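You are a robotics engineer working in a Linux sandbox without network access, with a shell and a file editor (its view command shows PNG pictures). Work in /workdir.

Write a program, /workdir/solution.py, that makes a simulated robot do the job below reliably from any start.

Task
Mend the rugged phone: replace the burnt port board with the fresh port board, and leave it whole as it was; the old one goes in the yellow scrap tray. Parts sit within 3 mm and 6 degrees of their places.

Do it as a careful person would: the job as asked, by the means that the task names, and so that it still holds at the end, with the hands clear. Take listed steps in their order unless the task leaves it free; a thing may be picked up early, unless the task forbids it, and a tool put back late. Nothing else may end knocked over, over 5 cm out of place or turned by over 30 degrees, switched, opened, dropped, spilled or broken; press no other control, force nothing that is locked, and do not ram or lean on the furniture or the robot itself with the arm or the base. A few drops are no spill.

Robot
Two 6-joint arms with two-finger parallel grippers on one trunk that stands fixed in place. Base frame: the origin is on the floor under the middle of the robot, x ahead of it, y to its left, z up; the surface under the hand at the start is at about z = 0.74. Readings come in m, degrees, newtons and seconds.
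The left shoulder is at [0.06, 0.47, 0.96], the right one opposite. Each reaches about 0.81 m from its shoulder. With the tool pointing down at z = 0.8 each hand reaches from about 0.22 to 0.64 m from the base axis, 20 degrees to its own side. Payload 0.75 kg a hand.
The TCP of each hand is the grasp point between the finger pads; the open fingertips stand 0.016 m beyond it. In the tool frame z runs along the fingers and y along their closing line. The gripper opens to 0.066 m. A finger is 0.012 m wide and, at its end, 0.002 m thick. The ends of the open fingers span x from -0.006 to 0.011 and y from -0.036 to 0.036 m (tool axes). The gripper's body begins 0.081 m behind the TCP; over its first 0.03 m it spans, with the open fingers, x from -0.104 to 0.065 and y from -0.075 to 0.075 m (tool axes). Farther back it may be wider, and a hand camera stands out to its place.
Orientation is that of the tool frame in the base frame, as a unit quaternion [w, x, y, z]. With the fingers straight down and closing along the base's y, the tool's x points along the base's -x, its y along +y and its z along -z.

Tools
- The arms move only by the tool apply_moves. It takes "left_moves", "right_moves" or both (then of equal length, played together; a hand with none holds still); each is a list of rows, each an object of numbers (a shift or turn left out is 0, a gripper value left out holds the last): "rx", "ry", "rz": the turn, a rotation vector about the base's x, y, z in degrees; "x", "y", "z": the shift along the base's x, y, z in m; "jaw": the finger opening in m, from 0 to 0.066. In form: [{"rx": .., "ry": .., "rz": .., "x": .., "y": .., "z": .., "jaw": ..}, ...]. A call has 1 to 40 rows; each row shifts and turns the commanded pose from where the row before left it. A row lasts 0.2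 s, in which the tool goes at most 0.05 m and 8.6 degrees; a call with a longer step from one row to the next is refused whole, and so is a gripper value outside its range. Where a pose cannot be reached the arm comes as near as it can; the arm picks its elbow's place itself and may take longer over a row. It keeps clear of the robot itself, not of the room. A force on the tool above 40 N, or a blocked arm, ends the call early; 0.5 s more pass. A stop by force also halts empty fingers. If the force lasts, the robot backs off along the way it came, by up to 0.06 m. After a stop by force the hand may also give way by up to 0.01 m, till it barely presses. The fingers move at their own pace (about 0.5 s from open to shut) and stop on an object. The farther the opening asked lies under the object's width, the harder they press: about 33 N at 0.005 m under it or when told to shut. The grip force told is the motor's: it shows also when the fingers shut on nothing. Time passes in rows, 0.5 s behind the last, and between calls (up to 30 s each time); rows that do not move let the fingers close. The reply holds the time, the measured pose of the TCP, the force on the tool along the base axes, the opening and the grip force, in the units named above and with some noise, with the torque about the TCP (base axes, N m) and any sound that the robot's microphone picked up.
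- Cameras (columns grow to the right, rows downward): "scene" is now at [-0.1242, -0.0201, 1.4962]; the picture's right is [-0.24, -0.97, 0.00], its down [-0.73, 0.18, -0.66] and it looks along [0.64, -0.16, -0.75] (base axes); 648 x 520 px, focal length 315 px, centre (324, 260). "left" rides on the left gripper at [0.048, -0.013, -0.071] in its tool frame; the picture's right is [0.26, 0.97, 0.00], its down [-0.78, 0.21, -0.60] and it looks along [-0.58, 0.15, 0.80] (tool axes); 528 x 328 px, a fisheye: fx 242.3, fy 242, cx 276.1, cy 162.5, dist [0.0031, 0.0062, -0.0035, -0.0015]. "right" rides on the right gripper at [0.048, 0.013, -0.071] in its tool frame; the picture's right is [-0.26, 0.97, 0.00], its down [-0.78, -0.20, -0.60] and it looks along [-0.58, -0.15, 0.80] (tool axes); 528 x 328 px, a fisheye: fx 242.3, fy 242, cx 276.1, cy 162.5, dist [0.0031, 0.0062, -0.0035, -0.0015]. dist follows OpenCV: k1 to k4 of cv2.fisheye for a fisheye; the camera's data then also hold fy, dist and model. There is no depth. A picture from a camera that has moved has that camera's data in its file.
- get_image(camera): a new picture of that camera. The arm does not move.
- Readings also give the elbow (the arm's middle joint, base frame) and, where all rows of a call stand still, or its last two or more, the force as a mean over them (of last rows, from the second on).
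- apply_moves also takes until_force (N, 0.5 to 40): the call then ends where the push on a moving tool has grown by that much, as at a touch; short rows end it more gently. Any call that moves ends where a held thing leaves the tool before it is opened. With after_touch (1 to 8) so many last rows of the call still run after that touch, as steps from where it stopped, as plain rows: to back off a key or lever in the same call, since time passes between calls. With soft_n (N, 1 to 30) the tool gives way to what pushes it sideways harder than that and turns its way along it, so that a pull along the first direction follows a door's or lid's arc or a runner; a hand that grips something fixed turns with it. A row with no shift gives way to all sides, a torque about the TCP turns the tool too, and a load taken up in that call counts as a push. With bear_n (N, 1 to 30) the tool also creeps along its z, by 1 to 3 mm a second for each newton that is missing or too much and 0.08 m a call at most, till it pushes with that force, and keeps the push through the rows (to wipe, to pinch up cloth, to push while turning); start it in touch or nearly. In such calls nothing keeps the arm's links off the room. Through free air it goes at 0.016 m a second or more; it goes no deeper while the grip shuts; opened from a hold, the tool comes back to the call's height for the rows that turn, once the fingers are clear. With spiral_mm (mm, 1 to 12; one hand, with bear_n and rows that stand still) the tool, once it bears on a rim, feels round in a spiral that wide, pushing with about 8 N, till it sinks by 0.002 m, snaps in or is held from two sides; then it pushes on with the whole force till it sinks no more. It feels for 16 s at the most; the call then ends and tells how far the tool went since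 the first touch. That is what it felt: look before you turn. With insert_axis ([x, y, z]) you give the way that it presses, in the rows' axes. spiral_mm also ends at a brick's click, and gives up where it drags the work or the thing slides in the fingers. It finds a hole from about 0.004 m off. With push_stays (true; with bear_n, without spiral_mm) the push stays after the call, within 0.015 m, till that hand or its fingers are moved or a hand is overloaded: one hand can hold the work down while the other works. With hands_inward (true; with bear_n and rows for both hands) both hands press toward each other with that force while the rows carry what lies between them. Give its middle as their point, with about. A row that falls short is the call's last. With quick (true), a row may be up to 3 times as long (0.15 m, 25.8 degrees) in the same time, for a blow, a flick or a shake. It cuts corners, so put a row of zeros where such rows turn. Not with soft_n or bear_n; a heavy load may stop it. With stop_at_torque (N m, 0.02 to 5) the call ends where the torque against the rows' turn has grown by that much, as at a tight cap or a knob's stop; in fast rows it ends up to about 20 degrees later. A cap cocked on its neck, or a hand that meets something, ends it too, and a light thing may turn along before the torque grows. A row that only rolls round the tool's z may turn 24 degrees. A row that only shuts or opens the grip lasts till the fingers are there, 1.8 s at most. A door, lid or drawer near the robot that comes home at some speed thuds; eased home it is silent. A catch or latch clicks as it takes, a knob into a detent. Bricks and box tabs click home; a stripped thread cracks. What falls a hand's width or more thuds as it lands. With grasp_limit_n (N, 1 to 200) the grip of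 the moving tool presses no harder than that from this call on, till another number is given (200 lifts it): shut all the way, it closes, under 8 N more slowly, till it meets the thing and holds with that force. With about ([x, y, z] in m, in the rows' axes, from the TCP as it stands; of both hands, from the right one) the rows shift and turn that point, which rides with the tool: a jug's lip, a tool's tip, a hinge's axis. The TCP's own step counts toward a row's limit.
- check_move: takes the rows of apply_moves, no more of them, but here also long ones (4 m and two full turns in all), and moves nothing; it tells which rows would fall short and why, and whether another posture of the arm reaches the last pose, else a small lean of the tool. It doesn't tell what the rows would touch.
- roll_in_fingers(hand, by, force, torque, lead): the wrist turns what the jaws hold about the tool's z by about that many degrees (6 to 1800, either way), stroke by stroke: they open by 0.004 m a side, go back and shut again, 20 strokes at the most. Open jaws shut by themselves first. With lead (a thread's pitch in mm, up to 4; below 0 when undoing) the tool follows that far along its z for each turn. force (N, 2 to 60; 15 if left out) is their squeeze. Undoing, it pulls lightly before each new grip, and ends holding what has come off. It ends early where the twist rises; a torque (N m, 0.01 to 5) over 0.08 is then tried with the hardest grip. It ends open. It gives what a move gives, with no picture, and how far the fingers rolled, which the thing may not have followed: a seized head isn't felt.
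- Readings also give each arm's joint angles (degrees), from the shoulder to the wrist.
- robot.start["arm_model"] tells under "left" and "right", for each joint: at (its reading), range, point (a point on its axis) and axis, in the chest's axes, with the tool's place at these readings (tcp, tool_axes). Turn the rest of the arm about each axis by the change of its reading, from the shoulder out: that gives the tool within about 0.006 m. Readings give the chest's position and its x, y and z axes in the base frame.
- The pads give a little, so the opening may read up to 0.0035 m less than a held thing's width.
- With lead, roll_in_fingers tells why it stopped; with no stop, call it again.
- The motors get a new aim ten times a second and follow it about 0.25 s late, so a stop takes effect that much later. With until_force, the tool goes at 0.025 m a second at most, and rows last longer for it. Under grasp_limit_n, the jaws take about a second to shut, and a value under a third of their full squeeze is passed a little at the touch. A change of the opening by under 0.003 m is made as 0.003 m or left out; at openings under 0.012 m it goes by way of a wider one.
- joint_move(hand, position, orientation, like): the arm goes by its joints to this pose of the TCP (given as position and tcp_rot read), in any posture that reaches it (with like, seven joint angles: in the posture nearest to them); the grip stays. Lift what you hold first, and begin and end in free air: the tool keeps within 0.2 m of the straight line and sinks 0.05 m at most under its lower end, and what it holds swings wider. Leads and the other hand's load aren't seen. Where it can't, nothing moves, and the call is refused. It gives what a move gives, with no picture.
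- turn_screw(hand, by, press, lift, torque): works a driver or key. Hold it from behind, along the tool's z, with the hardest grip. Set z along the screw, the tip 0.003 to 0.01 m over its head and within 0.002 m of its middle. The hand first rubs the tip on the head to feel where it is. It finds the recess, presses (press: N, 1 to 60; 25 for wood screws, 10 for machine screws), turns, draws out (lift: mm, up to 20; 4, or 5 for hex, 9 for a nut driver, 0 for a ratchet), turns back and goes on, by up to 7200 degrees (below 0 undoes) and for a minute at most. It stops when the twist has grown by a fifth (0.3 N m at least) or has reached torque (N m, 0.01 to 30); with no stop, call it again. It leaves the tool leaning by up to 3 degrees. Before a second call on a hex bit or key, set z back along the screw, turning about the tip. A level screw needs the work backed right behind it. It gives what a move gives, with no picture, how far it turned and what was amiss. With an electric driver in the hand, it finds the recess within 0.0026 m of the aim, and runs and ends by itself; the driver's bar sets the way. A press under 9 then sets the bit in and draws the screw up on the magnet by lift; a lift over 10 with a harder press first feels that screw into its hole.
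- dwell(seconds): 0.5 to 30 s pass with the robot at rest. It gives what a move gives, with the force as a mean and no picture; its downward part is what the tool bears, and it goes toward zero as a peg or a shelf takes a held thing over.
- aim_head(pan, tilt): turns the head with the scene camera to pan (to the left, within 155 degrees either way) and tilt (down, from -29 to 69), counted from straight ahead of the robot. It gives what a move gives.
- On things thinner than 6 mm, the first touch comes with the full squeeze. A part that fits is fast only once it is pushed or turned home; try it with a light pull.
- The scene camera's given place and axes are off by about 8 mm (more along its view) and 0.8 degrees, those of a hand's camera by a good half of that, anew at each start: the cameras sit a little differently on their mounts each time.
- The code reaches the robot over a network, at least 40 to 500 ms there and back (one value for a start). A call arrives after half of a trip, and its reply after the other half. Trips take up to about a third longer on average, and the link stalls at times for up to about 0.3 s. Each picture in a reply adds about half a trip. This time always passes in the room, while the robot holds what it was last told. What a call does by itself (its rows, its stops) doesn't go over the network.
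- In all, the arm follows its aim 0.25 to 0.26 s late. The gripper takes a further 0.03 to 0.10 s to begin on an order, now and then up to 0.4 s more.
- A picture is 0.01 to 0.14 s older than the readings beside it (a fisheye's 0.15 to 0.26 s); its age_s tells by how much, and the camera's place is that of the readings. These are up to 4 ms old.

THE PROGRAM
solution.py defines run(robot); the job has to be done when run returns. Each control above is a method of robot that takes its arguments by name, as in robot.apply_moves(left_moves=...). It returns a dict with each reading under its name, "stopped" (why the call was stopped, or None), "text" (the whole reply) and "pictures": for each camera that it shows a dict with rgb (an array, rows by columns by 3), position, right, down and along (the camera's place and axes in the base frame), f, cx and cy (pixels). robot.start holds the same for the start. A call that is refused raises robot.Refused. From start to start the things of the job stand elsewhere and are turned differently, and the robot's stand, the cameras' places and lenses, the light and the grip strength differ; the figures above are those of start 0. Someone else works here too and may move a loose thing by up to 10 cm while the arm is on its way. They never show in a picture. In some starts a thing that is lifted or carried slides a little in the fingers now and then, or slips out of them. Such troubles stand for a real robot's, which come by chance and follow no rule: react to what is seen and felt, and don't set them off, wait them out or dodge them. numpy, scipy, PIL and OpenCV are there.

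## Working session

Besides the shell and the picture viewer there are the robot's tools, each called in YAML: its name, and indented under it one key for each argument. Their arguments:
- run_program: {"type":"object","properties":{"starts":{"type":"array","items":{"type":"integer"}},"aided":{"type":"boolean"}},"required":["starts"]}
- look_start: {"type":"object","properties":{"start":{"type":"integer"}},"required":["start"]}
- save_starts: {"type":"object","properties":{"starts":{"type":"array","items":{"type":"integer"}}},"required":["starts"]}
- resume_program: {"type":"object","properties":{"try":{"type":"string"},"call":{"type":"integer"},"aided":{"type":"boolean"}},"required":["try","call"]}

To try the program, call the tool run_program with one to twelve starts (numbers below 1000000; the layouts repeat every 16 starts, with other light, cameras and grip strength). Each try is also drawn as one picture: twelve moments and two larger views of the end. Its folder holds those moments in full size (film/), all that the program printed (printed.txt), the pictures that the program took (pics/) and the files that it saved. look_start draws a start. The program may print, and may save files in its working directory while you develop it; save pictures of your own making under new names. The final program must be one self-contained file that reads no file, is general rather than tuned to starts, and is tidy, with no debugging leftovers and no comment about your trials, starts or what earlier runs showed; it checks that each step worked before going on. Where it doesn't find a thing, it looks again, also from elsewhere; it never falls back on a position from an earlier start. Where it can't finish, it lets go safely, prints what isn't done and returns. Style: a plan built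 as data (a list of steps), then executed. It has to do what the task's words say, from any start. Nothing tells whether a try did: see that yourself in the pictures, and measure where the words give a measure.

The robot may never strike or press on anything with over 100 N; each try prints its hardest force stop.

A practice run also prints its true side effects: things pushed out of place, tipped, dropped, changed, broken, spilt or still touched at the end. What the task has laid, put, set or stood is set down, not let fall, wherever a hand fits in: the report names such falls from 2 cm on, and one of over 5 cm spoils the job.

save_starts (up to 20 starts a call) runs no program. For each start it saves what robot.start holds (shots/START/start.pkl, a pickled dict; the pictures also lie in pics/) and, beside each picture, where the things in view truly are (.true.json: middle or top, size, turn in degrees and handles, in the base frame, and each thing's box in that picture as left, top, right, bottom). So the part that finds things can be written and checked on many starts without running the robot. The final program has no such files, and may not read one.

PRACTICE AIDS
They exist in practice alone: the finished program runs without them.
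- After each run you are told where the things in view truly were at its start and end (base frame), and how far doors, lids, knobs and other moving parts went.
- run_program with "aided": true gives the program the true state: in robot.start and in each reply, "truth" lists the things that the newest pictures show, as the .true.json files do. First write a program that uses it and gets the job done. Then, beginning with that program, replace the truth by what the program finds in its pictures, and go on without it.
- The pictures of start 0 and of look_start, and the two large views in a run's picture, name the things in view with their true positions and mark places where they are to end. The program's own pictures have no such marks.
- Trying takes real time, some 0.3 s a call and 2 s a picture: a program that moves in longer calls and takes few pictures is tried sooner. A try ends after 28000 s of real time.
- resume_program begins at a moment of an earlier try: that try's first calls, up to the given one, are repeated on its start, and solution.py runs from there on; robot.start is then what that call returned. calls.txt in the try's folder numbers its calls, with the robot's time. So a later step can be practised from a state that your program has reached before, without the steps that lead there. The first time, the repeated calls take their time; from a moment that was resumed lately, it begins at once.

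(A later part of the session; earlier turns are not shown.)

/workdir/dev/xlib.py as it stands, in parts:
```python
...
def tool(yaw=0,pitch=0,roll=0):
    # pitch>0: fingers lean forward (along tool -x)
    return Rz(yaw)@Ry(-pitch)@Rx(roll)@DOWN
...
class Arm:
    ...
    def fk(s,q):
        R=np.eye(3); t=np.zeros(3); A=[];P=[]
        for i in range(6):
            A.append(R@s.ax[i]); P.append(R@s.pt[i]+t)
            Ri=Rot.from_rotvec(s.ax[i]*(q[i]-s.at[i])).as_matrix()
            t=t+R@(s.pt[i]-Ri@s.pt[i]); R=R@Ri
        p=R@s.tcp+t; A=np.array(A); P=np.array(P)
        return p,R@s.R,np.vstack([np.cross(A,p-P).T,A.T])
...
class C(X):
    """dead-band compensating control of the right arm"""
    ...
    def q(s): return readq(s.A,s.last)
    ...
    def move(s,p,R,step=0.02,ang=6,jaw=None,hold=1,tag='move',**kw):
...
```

```bash
cd /workdir && cat dev/e6.py dev/e7.py dev/e8.py dev/plot.py dev/sheet.py; ls /tmp/*.py /tmp/*.pkl; cat runs/009_start0/printed.txt | cut -c1-260; cat runs/009_start0/calls.txt | cut -c1-200
```

```text
def run(robot):
    x=V(robot); x.quiet=True
    W=flat_pose(0.5,-0.135,0.74)
    B=[Body(Shape(HOLDER),W),Body(Shape(PHONE),W),Body(Shape(COVER),W@flat_pose(0,0.019,0.017))]
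    x.to([0.52,-0.25,0.88],tool(40,0),step=0.03)
    x.to([0.555,-0.275,0.79],tool(40,0),step=0.03)
    for w in (0.066,0.05,0.035,0.02,0.0):
        x.jaw(w); x.pic('right','finger')
    x.jaw(0.045)
    x.to([0.53,-0.25,0.84],tool(60,0))
    R=tool(90,0)
    x.to([0.5,-0.15,0.84],R); x.look(B); x.quiet=False
    x.to([0.5,-0.124,0.81],R); x.look(B)
    for i in range(3):
        x.to([0.5,-0.124,0.789],R); x.look(B)
    x.jaw(0.0); x.look(B)
    for dz in (0.004,0.010,0.02):
        x.to([0.5,-0.124,0.789+dz],R); x.pic('right','lift'); print(x.last['text'].split('\n')[-3:])
    x.to([0.5,-0.124,0.84],R); x.pic('right','lift'); x.pic('scene','lift')
    x.save()
def run(robot):
    print(list(robot.start))
    if 'arm_model' not in robot.start: robot.start['arm_model']=pickle.load(open('/workdir/shots/0/start.pkl','rb'))['arm_model']
    x=V(robot)
    def tr(r): return [(t['name'][:6],t['centre'],t['yaw'],t['tilt']) for t in r['truth'] if t['name'] in('rugged phone','orange back cover')]
    def step(tag,rows,**kw):
        r=robot.apply_moves(right_moves=rows+[{'x':0.0}]*2,**kw); x.last=r
        print(tag,r['right_position'],r['right_force'],r['right_ft_torque'],r['right_grip_width'],r['stopped'],tr(r),[l for l in r['text'].split('\n') if not l.startswith(('left','right','time','chest','head'))])
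    for i in range(4): step('+y',[{'y':0.005}]*2)
    x.pic('right')
    step('back',[{'y':-0.01}]*4)
    for i in range(4): step('twist',[{'rz':2}]*2)
    x.pic('right')
    for i in range(6): step('up',[{'z':0.005}]*2)
    x.pic('right')
    x.save()
def run(robot):
    x=V(robot); x.quiet=True
    x.corr=np.array([-3.3,2.6,6.2,2.7,-1.1,-6])*spread(1,1)
    W=flat_pose(0.5,-0.135,0.74)
    B=[Body(Shape(HOLDER),W),Body(Shape(PHONE),W)]
    x.to([0.5,-0.2,0.86],tool(80,0))
    x.to([0.52,-0.305,0.83],tool(0,0))
    x.to([0.52,-0.305,0.782],tool(0,0),step=0.01)
    x.jaw(0.066)
    x.to([0.52,-0.30,0.85],tool(0,0))
    for c,views in (([0.5,-0.125,0.765],[(0,0,0.17),(45,0,0.16),(90,0,0.16),(90,-12,0.19),(135,0,0.16),(170,-8,0.16)]),([0.5,-0.08,0.765],[(170,-10,0.135),(130,0,0.135),(90,0,0.135),(45,0,0.135),(0,5,0.135),(-30,10,0.14)])):
      for yaw,pitch,dist in views:
        R=tool(yaw,pitch); t=aim('right',c,dist,R); t[2]=max(t[2],0.80)
        try: x.to(t,R,hold=2)
        except AssertionError as e: print('skip',yaw); continue
        x.look(B,f'view{yaw}')
    x.pic('scene')
    x.save()
import numpy as np, cv2
COL=[(200,0,0),(0,140,0),(0,0,220),(0,160,200),(180,0,180),(150,150,0),(0,0,0)]
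def plot(series,title='',W=620,H=230,xs=None,dots=False):
    im=np.full((H,W,3),255,np.uint8)
    lo=min(np.nanmin(s) for s in series); hi=max(np.nanmax(s) for s in series)+1e-9
    if xs is None: xs=[np.arange(len(s)) for s in series]
    x0=min(np.min(x) for x in xs); x1=max(np.max(x) for x in xs)+1e-9
    f=lambda x,y:(int(50+(x-x0)/(x1-x0)*(W-60)),int(H-15-(y-lo)/(hi-lo)*(H-35)))
    for v in np.linspace(lo,hi,5):
        cv2.line(im,f(x0,v),f(x1,v),(225,225,225)); cv2.putText(im,f'{v:.2f}',(0,f(x0,v)[1]),0,0.35,(0,0,0))
    if lo<0<hi: cv2.line(im,f(x0,0),f(x1,0),(150,150,150))
    for k,(x,s) in enumerate(zip(xs,series)):
        P=[f(a,b) for a,b in zip(x,s)]
        if dots:
            for p in P: cv2.circle(im,p,2,COL[k%7],-1)
        else: cv2.polylines(im,[np.array(P)],False,COL[k%7],1,cv2.LINE_AA)
    cv2.putText(im,title+f'  x:[{x0:.2f},{x1:.2f}]',(60,13),0,0.45,(0,0,0))
    return im
def grid(ims,cols,out):
    while len(ims)%cols: ims.append(ims[0]*0+255)
    cv2.imwrite(out,np.vstack([np.hstack(ims[i:i+cols]) for i in range(0,len(ims),cols)]))
import sys, numpy as np, cv2, glob
# usage: sheet.py out scale cols [rot] files...
out=sys.argv[1]; sc=float(sys.argv[2]); cols=int(sys.argv[3]); fs=sys.argv[4:]
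rot=fs[0]=='rot'
if rot: fs=fs[1:]
ims=[]
for f in fs:
    im=cv2.imread(f)
    if rot: im=im[::-1,::-1]
    im=cv2.resize(im,None,fx=sc,fy=sc,interpolation=cv2.INTER_CUBIC)
    cv2.putText(im,f.split('/')[-1][:-4],(4,16),0,0.55,(255,255,0),1)
    ims.append(im)
H=max(i.shape[0] for i in ims); W=max(i.shape[1] for i in ims)
ims=[cv2.copyMakeBorder(i,0,H-i.shape[0],0,W-i.shape[1],0) for i in ims]
while len(ims)%cols: ims.append(ims[0]*0)
cv2.imwrite(out,np.vstack([np.hstack(ims[i:i+cols]) for i in range(0,len(ims),cols)]))
/tmp/an.py
/tmp/fing.pkl
/tmp/fing.py
/tmp/poses.pkl
/tmp/poses10.pkl
/tmp/poses2.pkl
['stopped', 'text', 'time', 'left_position', 'left_tcp_rot', 'left_force', 'left_ft_torque', 'left_grip_width', 'left_grip_force', 'left_joint angles', 'left_elbow', 'right_position', 'right_tcp_rot', 'right_force', 'right_ft_torque', 'right_grip_width', 'righ
+y [0.5038, -0.1236, 0.7866] [-14.5, -14.4, 11.6] [0.19, -0.28, 0.3] 0.0229 None [('orange', [0.5, -0.115, 0.768], 180.0, 0), ('rugged', [0.5, -0.135, 0.76], 180.0, 0)] []
+y [0.5047, -0.1232, 0.7864] [-24.1, -24.1, 17.2] [0.27, -0.37, 0.51] 0.0229 None [('orange', [0.501, -0.115, 0.768], 180.0, 0), ('rugged', [0.5, -0.135, 0.76], 180.0, 0)] []
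+y [0.5043, -0.1233, 0.7868] [4.0, 5.2, 4.3] [-0.22, -0.18, 0.01] 0.023 stopped in row 2 (right hand): the force on the tool passed its limit at 40 N (the readings are from after the stop); the commanded pose is now the measured one [('orange', [0.501, -0.115,
+y [0.505, -0.1226, 0.7881] [-14.3, -14.6, 3.9] [0.25, -0.18, 0.29] 0.023 None [('orange', [0.501, -0.115, 0.77], 180.0, 1), ('rugged', [0.501, -0.135, 0.761], 180.0, 1)] ['stops so far: 1, the hardest at 40 N']
back [0.5012, -0.1254, 0.7884] [21.2, 22.5, -5.8] [-0.02, -0.22, -0.16] 0.0229 None [('orange', [0.499, -0.116, 0.77], -180.0, 1), ('rugged', [0.499, -0.136, 0.761], -180.0, 1)] ['stops so far: 1, the hardest at 40 N']
twist [0.5007, -0.1264, 0.7889] [10.6, 15.8, -5.7] [0.29, -0.59, -0.63] 0.0233 None [('orange', [0.499, -0.117, 0.771], -180.0, 2), ('rugged', [0.499, -0.136, 0.761], -180.0, 1)] ['heard: pop', 'stops so far: 1, the hardest at 40 N']
twist [0.5005, -0.1272, 0.7891] [14.2, 19.1, -4.5] [0.2, -0.22, -0.64] 0.0242 None [('orange', [0.499, -0.117, 0.771], -180.0, 2), ('rugged', [0.499, -0.136, 0.761], -180.0, 2)] ['stops so far: 1, the hardest at 40 N']
twist [0.4998, -0.1283, 0.7893] [15.8, 20.3, -4.6] [0.14, -0.04, -0.78] 0.0252 None [('orange', [0.499, -0.117, 0.771], -180.0, 2), ('rugged', [0.499, -0.136, 0.762], -180.0, 2)] ['stops so far: 1, the hardest at 40 N']
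twist [0.4996, -0.129, 0.7892] [15.4, 18.7, -3.8] [0.2, -0.07, -0.87] 0.0264 None [('orange', [0.499, -0.117, 0.771], -180.0, 2), ('rugged', [0.499, -0.136, 0.762], -180.0, 2)] ['stops so far: 1, the hardest at 40 N']
up [0.4938, -0.1274, 0.7968] [2.0, 10.4, -1.2] [0.39, -0.27, -0.24] 0.0253 None [('orange', [0.491, -0.115, 0.779], -175.0, 5), ('rugged', [0.5, -0.136, 0.761], -180.0, 1)] ['stops so far: 1, the hardest at 40 N']
up [0.4913, -0.1279, 0.8011] [2.4, 10.9, -5.2] [0.54, -0.27, -0.4] 0.0245 None [('orange', [0.487, -0.115, 0.784], -172.0, 9), ('rugged', [0.5, -0.136, 0.761], -180.0, 1)] ['stops so far: 1, the hardest at 40 N']
up [0.4911, -0.1306, 0.8085] [1.5, 9.6, -3.8] [0.51, -0.13, -0.47] 0.0243 None [('orange', [0.487, -0.118, 0.792], -171.0, 14), ('rugged', [0.5, -0.135, 0.761], -180.0, 1)] ['stops so far: 1, the hardest at 40 N']
up [0.5036, -0.1533, 0.8182] [6.0, 4.2, -2.9] [0.06, -0.01, -0.06] 0.0229 None [('orange', [0.498, -0.141, 0.801], -167.0, 17), ('rugged', [0.5, -0.135, 0.759], -180.0, 0)] ['stops so far: 1, the hardest at 40 N']
up [0.5016, -0.1551, 0.8254] [1.8, 1.1, -3.5] [0.03, -0.05, -0.09] 0.0229 None [('orange', [0.496, -0.143, 0.809], -167.0, 16), ('rugged', [0.5, -0.135, 0.759], -180.0, 0)] ['stops so far: 1, the hardest at 40 N']
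up [0.5022, -0.1542, 0.8344] [-0.1, 0.2, -3.9] [0.06, -0.03, -0.02] 0.0229 None [('orange', [0.497, -0.142, 0.818], -167.0, 16), ('rugged', [0.5, -0.135, 0.759], -180.0, 0)] ['stops so far: 1, the hardest at 40 N']
1 2.6 s apply_moves
2 4.3 s apply_moves
3 5.5 s apply_moves
4 5.5 s get_image
5 6.9 s apply_moves
6 7.0 s get_image
7 8.4 s apply_moves
8 8.4 s get_image
9 9.8 s apply_moves
10 9.9 s get_image
11 11.3 s apply_moves
12 11.3 s get_image
13 12.7 s apply_moves
14 14.5 s apply_moves
15 16.7 s apply_moves
16 16.7 s get_image
17 18.2 s apply_moves
18 18.3 s get_image
19 19.5 s apply_moves
20 19.6 s get_image
21 20.9 s apply_moves
22 20.9 s get_image
23 22.2 s apply_moves
24 22.2 s get_image
25 23.7 s apply_moves
26 23.8 s get_image
27 25.1 s apply_moves
28 26.5 s apply_moves
29 27.4 s apply_moves
30 28.8 s apply_moves
31 28.9 s get_image
32 30.6 s apply_moves
33 32.0 s apply_moves
34 33.4 s apply_moves
35 34.7 s apply_moves
36 36.1 s apply_moves
37 36.2 s get_image
38 37.5 s apply_moves
39 38.9 s apply_moves
40 40.3 s apply_moves
41 41.6 s apply_moves
42 43.0 s apply_moves
43 44.4 s apply_moves
44 44.4 s get_image
```

View /workdir/start0/pics/000_scene.png

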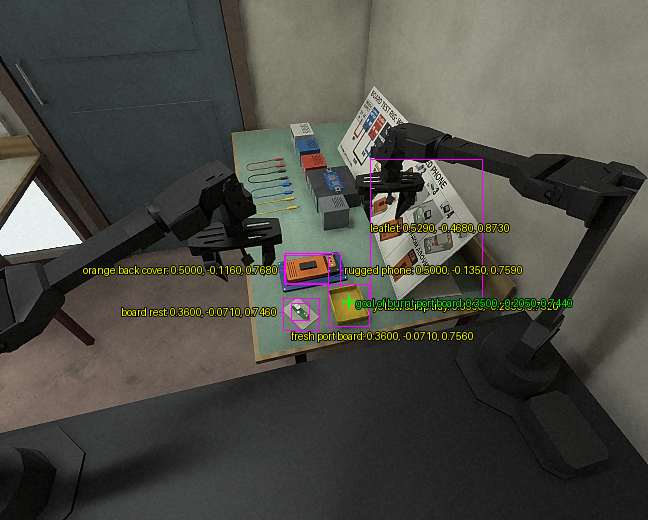

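```bash
cd /workdir && ls runs/010_start0/pics && python dev/sheet.py /tmp/s10.png 1 3 rot runs/010_start0/pics/*right.png; cat shots/0/pics/000_scene.true.json 2>/dev/null | head -c 3000; ls shots/0 shots/0/pics
```

```text
054_right.json
054_right.png
064_right.json
064_right.png
066_right.json
066_right.png
069_right.json
069_right.png
071_right.json
071_right.png
073_right.json
073_right.png
076_right.json
076_right.png
078_right.json
078_right.png
080_right.json
080_right.png
083_right.json
083_right.png
085_right.json
085_right.png
088_right.json
088_right.png
090_right.json
090_right.png
091_scene.json
091_scene.png
{"time_s": 0.0, "things": [{"name": "fresh port board", "centre": [0.36, -0.071, 0.756], "size": [0.056, 0.02, 0.008], "yaw": -150.0, "tilt": 0, "foot_top_z": [0.752, 0.76], "box": [291, 303, 309, 320]}, {"name": "orange back cover", "centre": [0.5, -0.116, 0.768], "size": [0.076, 0.122, 0.022], "yaw": 180.0, "tilt": 0, "foot_top_z": [0.757, 0.78], "box": [284, 255, 328, 283]}, {"name": "yellow scrap tray", "top": [0.35, -0.205, 0.744], "size": [0.1, 0.08], "yaw": -180.0}, {"name": "leaflet", "centre": [0.529, -0.468, 0.873], "size": [0.42, 0.193, 0.265], "yaw": 174.0, "tilt": 0, "foot_top_z": [0.74, 1.005], "box": [370, 159, 482, 302]}, {"name": "yellow scrap tray", "centre": [0.35, -0.205, 0.752], "size": [0.11, 0.09, 0.025], "yaw": -180.0, "tilt": 0, "foot_top_z": [0.74, 0.765], "box": [328, 284, 369, 326]}, {"name": "rugged phone", "centre": [0.5, -0.135, 0.759], "size": [0.076, 0.16, 0.019], "yaw": 180.0, "tilt": 0, "foot_top_z": [0.75, 0.769], "box": [285, 253, 340, 284]}, {"name": "board rest", "centre": [0.36, -0.071, 0.746], "size": [0.09, 0.06, 0.012], "yaw": -150.0, "tilt": 0, "foot_top_z": [0.74, 0.752], "box": [283, 298, 319, 330]}]}shots/0:
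pics
start.pkl

shots/0/pics:
000_left.json
000_left.png
000_left.true.json
000_right.json
000_right.png
000_right.true.json
000_scene.json
000_scene.png
000_scene.true.json
```

View /tmp/s10.png

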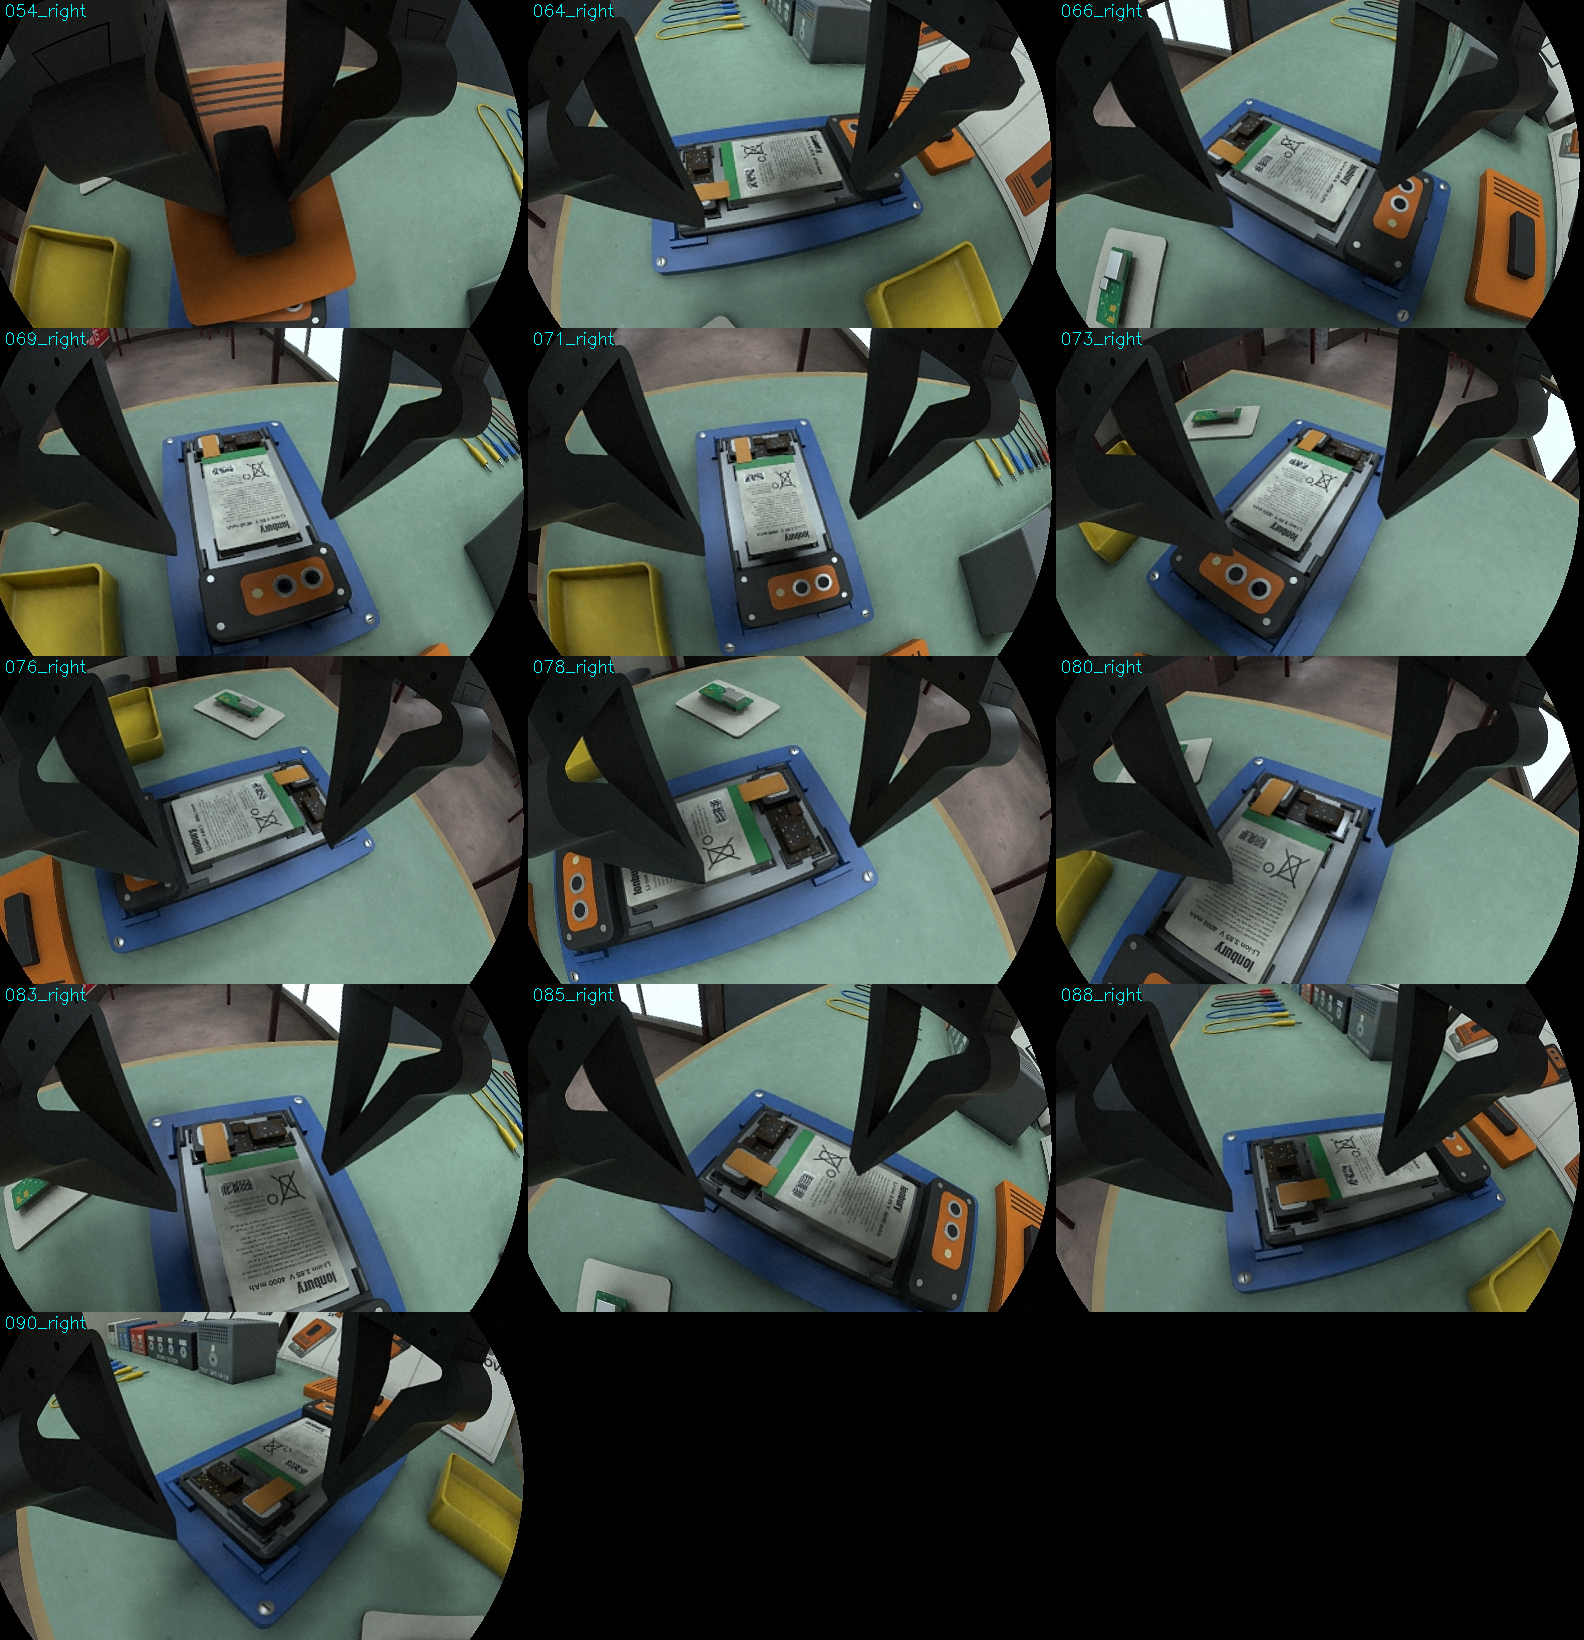

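```bash
cd /workdir && cat /tmp/fing.py; python - <<'E'
import pickle
s=pickle.load(open('shots/0/start.pkl','rb'))
print(s.keys()); print(s['arm_model']['right']); print({k:v for k,v in s['pictures']['right'].items() if k!='rgb'}); print(s['text'])
E
```

```text
exec(open('/workdir/dev/dv.py').read())
from xlib import q2R
V=logviews('/workdir/runs/008_start0/log.pkl')[:5]
def toolpose(r): return pose(r['right_position'],q2R(r['right_tcp_rot']))
ST=[pickle.load(open(f'/workdir/shots/{s}/start.pkl','rb')) for s in range(16)]
Ms=np.array([as_step(inverse(toolpose(s))@View(s['pictures']['right']).told) for s in ST]); print(Ms.mean(0)/spread(1,1),Ms.std(0)/spread(1,1))
print([(s['pictures']['right']['f'],s['pictures']['right']['cx'],s['pictures']['right']['cy']) for s in ST[:6]])
M0=nudge(Ms.mean(0))
# hand frame: origin between the fingertips; g = (half tip width, back slope, outer slope x, outer slope y, tip thickness, gap offset)
def wires(g,w):
    hw,sb,sx,sy,th,go=g; P=[];T=[];S=[]
    for s in (-1,1):
        y=s*(w*500+go)
        for a,b,n,sg in (((-hw-sb*3,y,-3),(-hw-sb*70,y,-70),30,1),((hw*0.7,y,0),(-hw*0.7,y,0),5,1),((hw+sx*36,y+s*(th+sy*36),-36),(hw+sx*2,y+s*(th+sy*2),-2),24,1)):
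            P.append(np.linspace(a,b,n)); d=np.subtract(b,a); T.append(np.tile(d/np.linalg.norm(d)*s,(n,1)))
    return np.vstack(P)*MM,np.vstack(T)
class WE(Edges):
    def __init__(s,v,M,g,w):
        P,T=wires(g,w); L=inverse(M); px=v.pixels(apply(L,P)); al=v.pixels(apply(L,P+T*1e-4))-px
        s.normals=al[:,::-1]*(1,-1)/np.linalg.norm(al,axis=1,keepdims=True)*SG; s.pixels=px; s.sizes=np.full(len(P),1.0); s.filters=np.full((len(P),3),1/3**.5)@COLOUR_WEIGHT
SG=1
pts={0.05:dict(A=[(213.5,131.5),(331.5,103)],B=[(221.7,147.5),(334,125)]),0.02:dict(A=[(246,123),(295,110.5)],B=[(253.5,140),(299.5,128)])}
def r0(x):
    M=pose(x[:3]*MM,M0[:3,:3]); o=[]
    for w,d in pts.items():
        for k,sx in (('A',1),('B',-1)):
            o.append(V[0].pixels(apply(inverse(M),np.array([[sx*x[3],-w*500,0],[sx*x[3],w*500,0]])*MM))-d[k])
    return np.concatenate(o).ravel()
s=least_squares(r0,[48,13,-87,4]); print(s.x,s.fun.round(1))
M=pose(s.x[:3]*MM,M0[:3,:3])
def linefit(tip,px,y,w):
    r=V[0].rays(px)@M[:3,:3].T; t=(y-M[1,3])/r[1]; return (M[:3,3]+t*r)/MM
print('back',linefit(0,(211,237),-0.025,0),linefit(0,(207,327),-0.025,0),linefit(0,(248,246),-0.01,0))
def r1(x):
    o=[]
    for w,sg,px in ((0.05,-1,(96,214)),(0.05,1,(472,139)),(0.02,-1,(124,208)),(0.02,1,(416,151))):
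        a=np.array([s.x[3],sg*w*500,0])*MM; d=np.array([x[0],sg*x[1],-1]); n=np.cross(a-M[:3,3],d); o.append(n@(V[0].rays(px)@M[:3,:3].T)/np.linalg.norm(n)*242)
    return o
s1=least_squares(r1,[0.2,0.3]); print(s1.x,s1.fun)
b=linefit(0,(207,327),-0.025,0)
g=np.array([s.x[3],(b[0]+s.x[3])/b[2],s1.x[0],s1.x[1],0.3,0])
e=WE(V[1],M,g,0.05); e.find(V[1],4); a=e.weights.sum(); SG=-1; e=WE(V[1],M,g,0.05); e.find(V[1],4); SG=1 if a>e.weights.sum() else -1; print('SG',SG)
for reach in (5,3,2):
    E=[WE(v,M,g,v.read['right_grip_width']) for v in V[:4]]
    for e,v in zip(E,V): e.find(v,reach)
    def res(x):
        L=inverse(pose(x[:3]*MM,nudge(np.r_[0,0,0,x[3:6]*DEG])[:3,:3]@M0[:3,:3]))
        return np.concatenate([((v.pixels(apply(L,wires(x[6:],v.read['right_grip_width'])[0]))-e.targets)*e.normals).sum(1)*e.weights for e,v in zip(E,V)]+[[x[4]*3]])
    s=least_squares(res,np.r_[M[:3,3]/MM,0,0,0,g],loss='cauchy',f_scale=0.4); x=s.x; g=x[6:]; M=pose(x[:3]*MM,nudge(np.r_[0,0,0,x[3:6]*DEG])[:3,:3]@M0[:3,:3])
    print(x,np.median(abs(s.fun[s.fun!=0])),np.sqrt(np.diag(np.linalg.inv(s.jac.T@s.jac)))*0.2)
pickle.dump((M,g,M0),open('/tmp/fing.pkl','wb'))
# silhouette of the finger bases, seen on the inner plane and far side
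for px in [(134,214),(100,217),(88,228),(83,248),(86,268),(95,286),(83,327)]: print('inner plane',px,linefit(0,px,-0.025,0))
dict_keys(['stopped', 'text', 'time', 'left_position', 'left_tcp_rot', 'left_force', 'left_ft_torque', 'left_grip_width', 'left_grip_force', 'left_joint angles', 'left_elbow', 'right_position', 'right_tcp_rot', 'right_force', 'right_ft_torque', 'right_grip_width', 'right_grip_force', 'right_joint angles', 'right_elbow', 'chest position', 'chest axes', 'head pan, tilt', 'pictures', 'arm_model'])
{'at': [23.77, 10.27, 0.0, 89.11, 0.06, 81.85, 23.6], 'range': [[-175.0, 175.0], [-104.0, 70.0], [0.0, 0.0], [2.0, 178.0], [-175.0, 175.0], [-105.0, 126.0], [-175.0, 175.0]], 'point': [[0.06, -0.47, -0.0481], [0.06, -0.47, 0.0], [0.06, -0.47, 0.0], [0.1626, -0.4248, 0.2846], [0.3432, -0.3453, 0.252], [0.4335, -0.3055, 0.2357], [0.4314, -0.3064, 0.131]], 'axis': [[0.0, 0.0, 1.0], [-0.403, 0.9152, 0.0], [0.0, 0.0, 0.0], [-0.403, 0.9152, 0.0], [0.903, 0.3976, -0.1629], [-0.4029, 0.9153, 0.001], [-0.0199, -0.0077, -0.9998]], 'slides': [False, False, False, False, False, False, False], 'tcp': [0.4296, -0.3071, 0.036], 'tool_axes': [[-0.9998, -0.0018, 0.0191], [-0.002, 1.0, -0.0077], [-0.0191, -0.0077, -0.9998]]}
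{'position': array([ 0.3829, -0.2937,  1.0673]), 'right': array([ 0.2538,  0.9672, -0.0125]), 'down': array([ 0.788 , -0.1992,  0.5826]), 'along': array([ 0.561 , -0.1577, -0.8127]), 'f': 242.3, 'cx': 276.1, 'cy': 162.5, 'fy': 242.0, 'dist': array([ 0.0031,  0.0062, -0.0035, -0.0015]), 'model': 'fisheye', 'age_s': 0.192}
time: 0.0
left_position: [0.2876, 0.0339, 1.0367]
left_tcp_rot: [-0.005, 0.002, 1.0, 0.011]
left_force: [0.1, -0.3, 0.4]
left_ft_torque: [0.02, 0.01, -0.02]
left_grip_width: 0.066
left_grip_force: 0.0
left_joint angles: [62.5, 29.5, 0.0, 51.9, 0.0, 99.9, 62.2]
left_elbow: [0.1519, 0.2931, 1.192]
right_position: [0.4295, -0.3073, 0.996]
right_tcp_rot: [-0.01, -0.001, 1.0, -0.004]
right_force: [0.7, -0.5, 0.6]
right_ft_torque: [0.02, 0.01, 0.02]
right_grip_width: 0.066
right_grip_force: 0.0
right_joint angles: [23.8, 10.3, 0.0, 89.1, 0.1, 81.8, 23.6]
right_elbow: [0.1629, -0.425, 1.2449]
chest position: [-0.0001, 0.0001, 0.96]
chest axes: [[1.0, 0.0, 0.0], [0.0, 1.0, 0.0], [0.0, 0.0, 1.0]]
head pan, tilt: [-13.7, 48.6]
```

```bash
cd /workdir && cat > dev/e9.py <<'E'
def run(robot):
    def tr(r): return [(t['name'][:3],[round(1000*c) for c in t['centre']],t['yaw'],t['tilt']) for t in r['truth'] if t['name'] in('rugged phone','orange back cover')]
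    def step(tag,rows,**kw):
        r=robot.apply_moves(right_moves=rows+[{'x':0.0}]*2,**kw)
        print(tag,np.array(r['right_position'])*1e3,r['right_force'],r['right_ft_torque'],r['right_grip_width'],(r['stopped'] or '')[:20],tr(r),[l for l in r['text'].split('\n') if l.startswith('heard')])
        return 'pop' in r['text']
    step('0',[])
    for i in range(7):
        if step('twist',[{'rz':1}]*2): break
    for i in range(8):
        if step('up',[{'z':0.003}]*2): break
E
cat dev/xlib.py dev/e9.py > solution.py
```

```text
(no output)
```

resume_program:
  try: "008_start0"
  call: 26
  aided: true

```text
start 0: the program ran to its end; ended at 38 s after 11 calls; force stops 0; side effects: rugged cover is still touched; picture: runs/011_start0/film.png
truly, at the start (base frame, m): fresh port board middle [0.36, -0.071, 0.756], turned -150.0 degrees; orange back cover middle [0.5, -0.116, 0.768], turned 180.0 degrees; yellow scrap tray top [0.35, -0.205, 0.744], turned -180.0 degrees; leaflet middle [0.529, -0.468, 0.873], turned 174.0 degrees; yellow scrap tray middle [0.35, -0.205, 0.752], turned -180.0 degrees; rugged phone middle [0.5, -0.135, 0.759], turned 180.0 degrees; board rest middle [0.36, -0.071, 0.746], turned -150.0 degrees
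truly, at the end (base frame, m): fresh port board middle [0.36, -0.071, 0.756], turned -150.0 degrees; orange back cover middle [0.5, -0.116, 0.77], turned -179.0 degrees; yellow scrap tray top [0.35, -0.205, 0.744], turned -180.0 degrees; rugged phone middle [0.5, -0.135, 0.76], turned -180.0 degrees; board rest middle [0.36, -0.071, 0.746], turned -150.0 degrees; yellow scrap tray middle [0.35, -0.205, 0.752], turned -180.0 degrees; yellow plug middle [0.822, -0.133, 0.745], turned -180.0 degrees; leaflet middle [0.529, -0.468, 0.873], turned 174.0 degrees; yellow lead middle [0.85, -0.042, 0.743]; yellow plug middle [0.878, -0.133, 0.745], turned 180.0 degrees; blue plug middle [0.922, -0.129, 0.744], turned -180.0 degrees
0 [ 503.2 -124.   786.1] [0.0, -1.3, 10.1] [-0.18, 0.01, 0.02] 0.0229  [('ora', [500, -115, 768], -180.0, 0), ('rug', [500, -135, 759], -180.0, 0)] []
twist [ 503.2 -124.1  786.1] [1.9, 2.7, 10.7] [-0.21, 0.08, -0.46] 0.0228  [('ora', [500, -115, 768], -180.0, 0), ('rug', [500, -135, 759], -180.0, 0)] []
twist [ 503.1 -124.1  786.1] [-8.7, -6.7, 7.4] [0.1, -0.27, -0.76] 0.0229  [('ora', [500, -115, 768], -180.0, 0), ('rug', [500, -135, 759], -180.0, 0)] []
twist [ 503.  -124.5  786.1] [0.6, 1.2, 10.1] [-0.22, -0.05, -1.05] 0.0231  [('ora', [500, -115, 768], -180.0, 0), ('rug', [500, -135, 759], -180.0, 0)] []
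twist [ 502.8 -124.8  786.2] [1.7, 1.6, 10.1] [-0.28, 0.03, -1.08] 0.0235  [('ora', [500, -115, 768], -180.0, 0), ('rug', [500, -135, 759], -180.0, 0)] []
twist [ 502.5 -125.2  786.2] [-6.4, -3.6, 8.3] [0.06, -0.09, -1.13] 0.0239  [('ora', [500, -116, 768], -180.0, 0), ('rug', [500, -135, 759], -180.0, 0)] []
twist [ 502.6 -125.5  786. ] [-0.6, 1.0, 11.3] [-0.23, 0.06, -1.24] 0.0244  [('ora', [500, -116, 768], -180.0, 0), ('rug', [500, -135, 759], -180.0, 0)] []
twist [ 502.5 -125.8  786.1] [-6.9, -3.0, 9.9] [0.1, -0.17, -1.29] 0.0249  [('ora', [500, -116, 768], -180.0, 0), ('rug', [500, -135, 759], -180.0, 0)] []
up [ 502.4 -125.9  786.1] [-2.7, -1.7, 4.1] [0.09, -0.18, -1.19] 0.025  [('ora', [500, -116, 768], -180.0, 0), ('rug', [500, -135, 759], -180.0, 0)] []
up [ 502.3 -126.   786.3] [-3.9, -1.9, -3.8] [0.22, -0.2, -1.02] 0.0251  [('ora', [500, -116, 768], -180.0, 0), ('rug', [500, -135, 760], -180.0, 0)] []
up [ 502.1 -127.   788.1] [-0.6, 0.8, -5.3] [0.04, -0.2, -0.86] 0.0251  [('ora', [500, -116, 770], -179.0, 0), ('rug', [500, -135, 760], -180.0, 0)] ['heard: pop']
```

```bash
cd /workdir && sed -i "s/for i in range(7):/for i in range(2):/; s/{'rz':1}/{'rz':0.75}/; s/{'z':0.003}/{'z':0.0015}/; s/range(8)/range(14)/" dev/e9.py && cat dev/xlib.py dev/e9.py > solution.py
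```

```text
(no output)
```

resume_program:
  try: "008_start0"
  call: 26
  aided: true

```text
start 0: the program ran to its end; ended at 38 s after 11 calls; force stops 0; side effects: rugged cover is still touched; picture: runs/012_start0/film.png
truly, at the start (base frame, m): fresh port board middle [0.36, -0.071, 0.756], turned -150.0 degrees; orange back cover middle [0.5, -0.116, 0.768], turned 180.0 degrees; yellow scrap tray top [0.35, -0.205, 0.744], turned -180.0 degrees; leaflet middle [0.529, -0.468, 0.873], turned 174.0 degrees; yellow scrap tray middle [0.35, -0.205, 0.752], turned -180.0 degrees; rugged phone middle [0.5, -0.135, 0.759], turned 180.0 degrees; board rest middle [0.36, -0.071, 0.746], turned -150.0 degrees
truly, at the end (base frame, m): fresh port board middle [0.36, -0.071, 0.756], turned -150.0 degrees; orange back cover middle [0.495, -0.116, 0.773], turned -179.0 degrees; yellow scrap tray top [0.35, -0.205, 0.744], turned -180.0 degrees; rugged phone middle [0.5, -0.135, 0.759], turned -180.0 degrees; board rest middle [0.36, -0.071, 0.746], turned -150.0 degrees; yellow scrap tray middle [0.35, -0.205, 0.752], turned -180.0 degrees; yellow plug middle [0.822, -0.133, 0.745], turned -180.0 degrees; leaflet middle [0.529, -0.468, 0.873], turned 174.0 degrees; yellow lead middle [0.85, -0.042, 0.743]; yellow plug middle [0.878, -0.133, 0.745], turned 180.0 degrees; blue plug middle [0.922, -0.129, 0.744], turned -180.0 degrees
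0 [ 503.2 -124.   786.1] [0.0, -1.3, 10.1] [-0.18, 0.01, 0.02] 0.0229  [('ora', [500, -115, 768], -180.0, 0), ('rug', [500, -135, 759], -180.0, 0)] []
twist [ 503.2 -124.   786.1] [1.9, 2.6, 10.7] [-0.2, 0.1, -0.38] 0.0228  [('ora', [500, -115, 768], -180.0, 0), ('rug', [500, -135, 759], -180.0, 0)] []
twist [ 503.2 -124.   786.1] [-3.3, -2.9, 8.2] [-0.18, -0.17, -0.63] 0.0228  [('ora', [500, -115, 768], -180.0, 0), ('rug', [500, -135, 759], -180.0, 0)] []
up [ 503.1 -124.1  786.1] [1.7, 1.6, 6.7] [-0.19, -0.16, -0.65] 0.0228  [('ora', [500, -115, 768], -180.0, 0), ('rug', [500, -135, 759], -180.0, 0)] []
up [ 502.9 -124.2  786.1] [4.9, 5.3, 5.4] [-0.19, -0.14, -0.57] 0.0229  [('ora', [500, -115, 768], -180.0, 0), ('rug', [500, -135, 759], -180.0, 0)] []
up [ 502.7 -124.3  786.2] [2.7, 2.9, 0.6] [0.03, -0.32, -0.44] 0.0229  [('ora', [500, -116, 768], -180.0, 0), ('rug', [500, -135, 760], -180.0, 0)] []
up [ 502.7 -124.3  786.3] [5.0, 4.0, -0.4] [0.02, -0.24, -0.45] 0.0229  [('ora', [500, -116, 768], -180.0, 0), ('rug', [500, -135, 760], -180.0, 0)] []
up [ 502.6 -124.4  786.3] [5.4, 4.5, -4.4] [0.07, -0.27, -0.41] 0.0229  [('ora', [500, -116, 768], -180.0, 0), ('rug', [500, -135, 760], -180.0, 0)] []
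up [ 502.6 -124.7  786.4] [5.9, 5.5, -7.6] [0.19, -0.37, -0.41] 0.0229  [('ora', [500, -116, 769], -180.0, 0), ('rug', [500, -135, 760], -180.0, 0)] []
up [ 502.5 -124.8  786.5] [7.6, 6.8, -8.8] [0.25, -0.49, -0.36] 0.0229  [('ora', [500, -116, 769], -180.0, 0), ('rug', [500, -135, 760], -180.0, 0)] []
up [ 498.1 -124.8  791.1] [2.2, 3.5, -3.6] [0.11, -0.11, -0.1] 0.0229  [('ora', [495, -116, 773], -179.0, 1), ('rug', [500, -135, 759], -180.0, 0)] ['heard: pop']
```

```bash
cd /workdir && cat > dev/e10.py <<'E'
def run(robot):
    x=C(robot); A=x.A
    x.quiet=True
    x.move([0.5,-0.15,0.88],tool(0,5),step=0.03)
    x.move([0.515,-0.075,0.81],tool(0,14),step=0.03)
    q0=x.q(); print(np.degrees(q0))
    L=[]
    def jm(q,tag):
        p,R,J=A.fk(q); u=Rot.from_matrix(R).as_quat()
        like=np.insert(np.degrees(q),2,0)
        t=x.last['time']
        r=robot.joint_move(hand='right',position=[float(v) for v in p],orientation=[float(v) for v in np.roll(u,1)],like=[float(v) for v in like]); x.last=r
        qa=x.q(); F=np.r_[r['right_force'],r['right_ft_torque']]
        r2=robot.dwell(seconds=1.0); x.last=r2; qb=x.q(); F=np.r_[r2['right_force'],r2['right_ft_torque']]
        print(tag,f"dt={r['time']-t:.1f}",'aim',np.degrees(q-q0).round(2),'q',np.degrees(qa-q0).round(2),'later',np.degrees(qb-qa).round(2),'tau',(J.T@F).round(2),[l for l in r['text'].split('\n') if not l.startswith(('left','right','time','chest','head'))])
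    for k in range(3): jm(q0,'same')
    v=np.radians([1,1.5,1,1,1,1])
    for s in (1,-1,1,-1,0,1,1.1,1.2,1.3,1.4,1.4,1.4): jm(q0+s*v,f'{s}')
E
cat dev/xlib.py dev/e10.py > solution.py
```

```text
(no output)
```

run_program:
  starts: [0]
  aided: true

```text
start 0: the program ran to its end; ended at 39 s after 32 calls; force stops 0; side effects: rugged cover is still touched; picture: runs/013_start0/film.png
truly, at the start (base frame, m): fresh port board middle [0.36, -0.071, 0.756], turned -150.0 degrees; orange back cover middle [0.5, -0.116, 0.768], turned 180.0 degrees; yellow scrap tray top [0.35, -0.205, 0.744], turned -180.0 degrees; leaflet middle [0.529, -0.468, 0.873], turned 174.0 degrees; yellow scrap tray middle [0.35, -0.205, 0.752], turned -180.0 degrees; rugged phone middle [0.5, -0.135, 0.759], turned 180.0 degrees; board rest middle [0.36, -0.071, 0.746], turned -150.0 degrees
truly, at the end (base frame, m): fresh port board middle [0.36, -0.071, 0.756], turned -150.0 degrees; orange back cover middle [0.5, -0.116, 0.768], turned -180.0 degrees; yellow scrap tray top [0.35, -0.205, 0.744], turned -180.0 degrees; rugged phone middle [0.5, -0.135, 0.759], turned -180.0 degrees; board rest middle [0.36, -0.071, 0.746], turned -150.0 degrees; yellow scrap tray middle [0.35, -0.205, 0.752], turned -180.0 degrees; yellow plug middle [0.822, -0.133, 0.745], turned -180.0 degrees; yellow lead middle [0.85, -0.042, 0.743]; yellow plug middle [0.878, -0.133, 0.745], turned 180.0 degrees; leaflet middle [0.529, -0.468, 0.873], turned 174.0 degrees; blue plug middle [0.922, -0.129, 0.744], turned -180.0 degrees; blue lead middle [0.95, -0.041, 0.742]
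 [-0.    0.44 -0.01 -0.01 -0.04 -0.02] later [ 0.01 -0.01  0.03 -0.07 -0.06  0.01] tau [ 0.47 -4.61 -3.39 -0.2  -0.97 -0.01] []
same dt=0.8 aim [0. 0. 0. 0. 0. 0.] q [ 0.03  0.4   0.07 -0.1  -0.13  0.  ] later [0. 0. 0. 0. 0. 0.] tau [ 0.16 -4.01 -2.71 -0.27 -0.59 -0.04] []
same dt=0.7 aim [0. 0. 0. 0. 0. 0.] q [ 0.03  0.4   0.07 -0.1  -0.13  0.  ] later [0. 0. 0. 0. 0. 0.] tau [ 0.03 -4.21 -2.82 -0.33 -0.6  -0.03] []
1 dt=0.8 aim [1.  1.5 1.  1.  1.  1. ] q [-0.    0.41  0.07 -0.22  0.18  0.31] later [-0.    0.03 -0.06  0.    0.03 -0.  ] tau [-1.7  -8.6  -5.   -1.47 -0.68 -0.32] []
-1 dt=0.8 aim [-1.  -1.5 -1.  -1.  -1.  -1. ] q [-0.63  0.6  -0.31 -0.7  -1.02 -0.49] later [-0.2  -0.06  0.02 -0.12 -0.08 -0.01] tau [ 0.77  0.51 -0.48  0.3  -0.69  0.09] []
1 dt=0.8 aim [1.  1.5 1.  1.  1.  1. ] q [-0.66  0.5  -0.08 -0.54  0.12  0.29] later [ 0.01 -0.04  0.09 -0.09 -0.02  0.12] tau [-2.41 -9.85 -7.26 -1.75 -2.07 -0.31] []
-1 dt=0.8 aim [-1.  -1.5 -1.  -1.  -1.  -1. ] q [-0.63  0.6  -0.28 -0.72 -0.79 -0.49] later [-0.01 -0.06  0.02 -0.08 -0.08  0.  ] tau [ 0.17  0.98 -0.29  0.14 -0.69  0.06] []
0 dt=0.9 aim [0. 0. 0. 0. 0. 0.] q [-0.63  0.48  0.03 -0.43 -0.42 -0.43] later [ 0.02 -0.04  0.09 -0.07 -0.08  0.02] tau [-0.49 -5.04 -4.19 -0.65 -1.5  -0.12] []
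1 dt=0.8 aim [1.  1.5 1.  1.  1.  1. ] q [-0.62  0.54 -0.18 -0.49  0.18  0.02] later [ 0.01 -0.    0.01 -0.02  0.02  0.  ] tau [-2.08 -8.21 -5.12 -1.66 -0.99 -0.39] []
1.1 dt=0.8 aim [1.1  1.65 1.1  1.1  1.1  1.1 ] q [-0.61  0.54 -0.17 -0.5   0.19  0.2 ] later [-0.01 -0.    0.01 -0.    0.01  0.1 ] tau [ -2.76 -10.41  -7.54  -1.94  -2.05  -0.38] []
1.2 dt=0.7 aim [1.2 1.8 1.2 1.2 1.2 1.2] q [-0.62  0.44  0.   -0.51  0.1   0.4 ] later [ 0.01  0.    0.   -0.01 -0.    0.08] tau [ -2.35 -11.32  -8.3   -1.91  -2.34  -0.39] []
1.3 dt=0.7 aim [1.3  1.95 1.3  1.3  1.3  1.3 ] q [-0.62  0.44  0.01 -0.52  0.11  0.48] later [ 0.01 -0.    0.01  0.    0.01  0.  ] tau [-2.79 -9.95 -6.07 -1.96 -1.01 -0.37] []
1.4 dt=0.8 aim [1.4 2.1 1.4 1.4 1.4 1.4] q [-0.63  0.31  0.28 -0.51 -0.12  0.51] later [ 0.01 -0.01  0.04 -0.07 -0.05  0.01] tau [ -3.09 -12.61  -9.16  -2.27  -2.52  -0.42] []
1.4 dt=0.7 aim [1.4 2.1 1.4 1.4 1.4 1.4] q [-0.61  0.3   0.32 -0.57 -0.17  0.53] later [-0.   -0.05  0.08  0.   -0.04  0.  ] tau [ -2.87 -12.36  -8.96  -2.14  -2.43  -0.37] []
1.4 dt=0.8 aim [1.4 2.1 1.4 1.4 1.4 1.4] q [-0.61  0.25  0.4  -0.57 -0.21  0.53] later [ 0.01  0.    0.   -0.01 -0.   -0.03] tau [ -2.82 -12.39  -8.93  -2.12  -2.41  -0.38] []
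```

```bash
cd /workdir && head -3 runs/013_start0/printed.txt; python - <<'E'
import re
s=open('dev/e10.py').read()
s=s.replace("[0.515,-0.075,0.81]","[0.515,-0.075,0.85]").replace("x.quiet=True","x.quiet=False")
open('dev/e10.py','w').write(s)
E
cat dev/xlib.py dev/e10.py > solution.py
```

```text
[ 44.3383  53.7673  54.1983 -10.9928  63.1096  48.2929]
same dt=0.8 aim [0. 0. 0. 0. 0. 0.] q [-0.    0.44 -0.01 -0.01 -0.04 -0.02] later [ 0.01 -0.01  0.03 -0.07 -0.06  0.01] tau [ 0.47 -4.61 -3.39 -0.2  -0.97 -0.01] []
same dt=0.8 aim [0. 0. 0. 0. 0. 0.] q [ 0.03  0.4   0.07 -0.1  -0.13  0.  ] later [0. 0. 0. 0. 0. 0.] tau [ 0.16 -4.01 -2.71 -0.27 -0.59 -0.04] []
```

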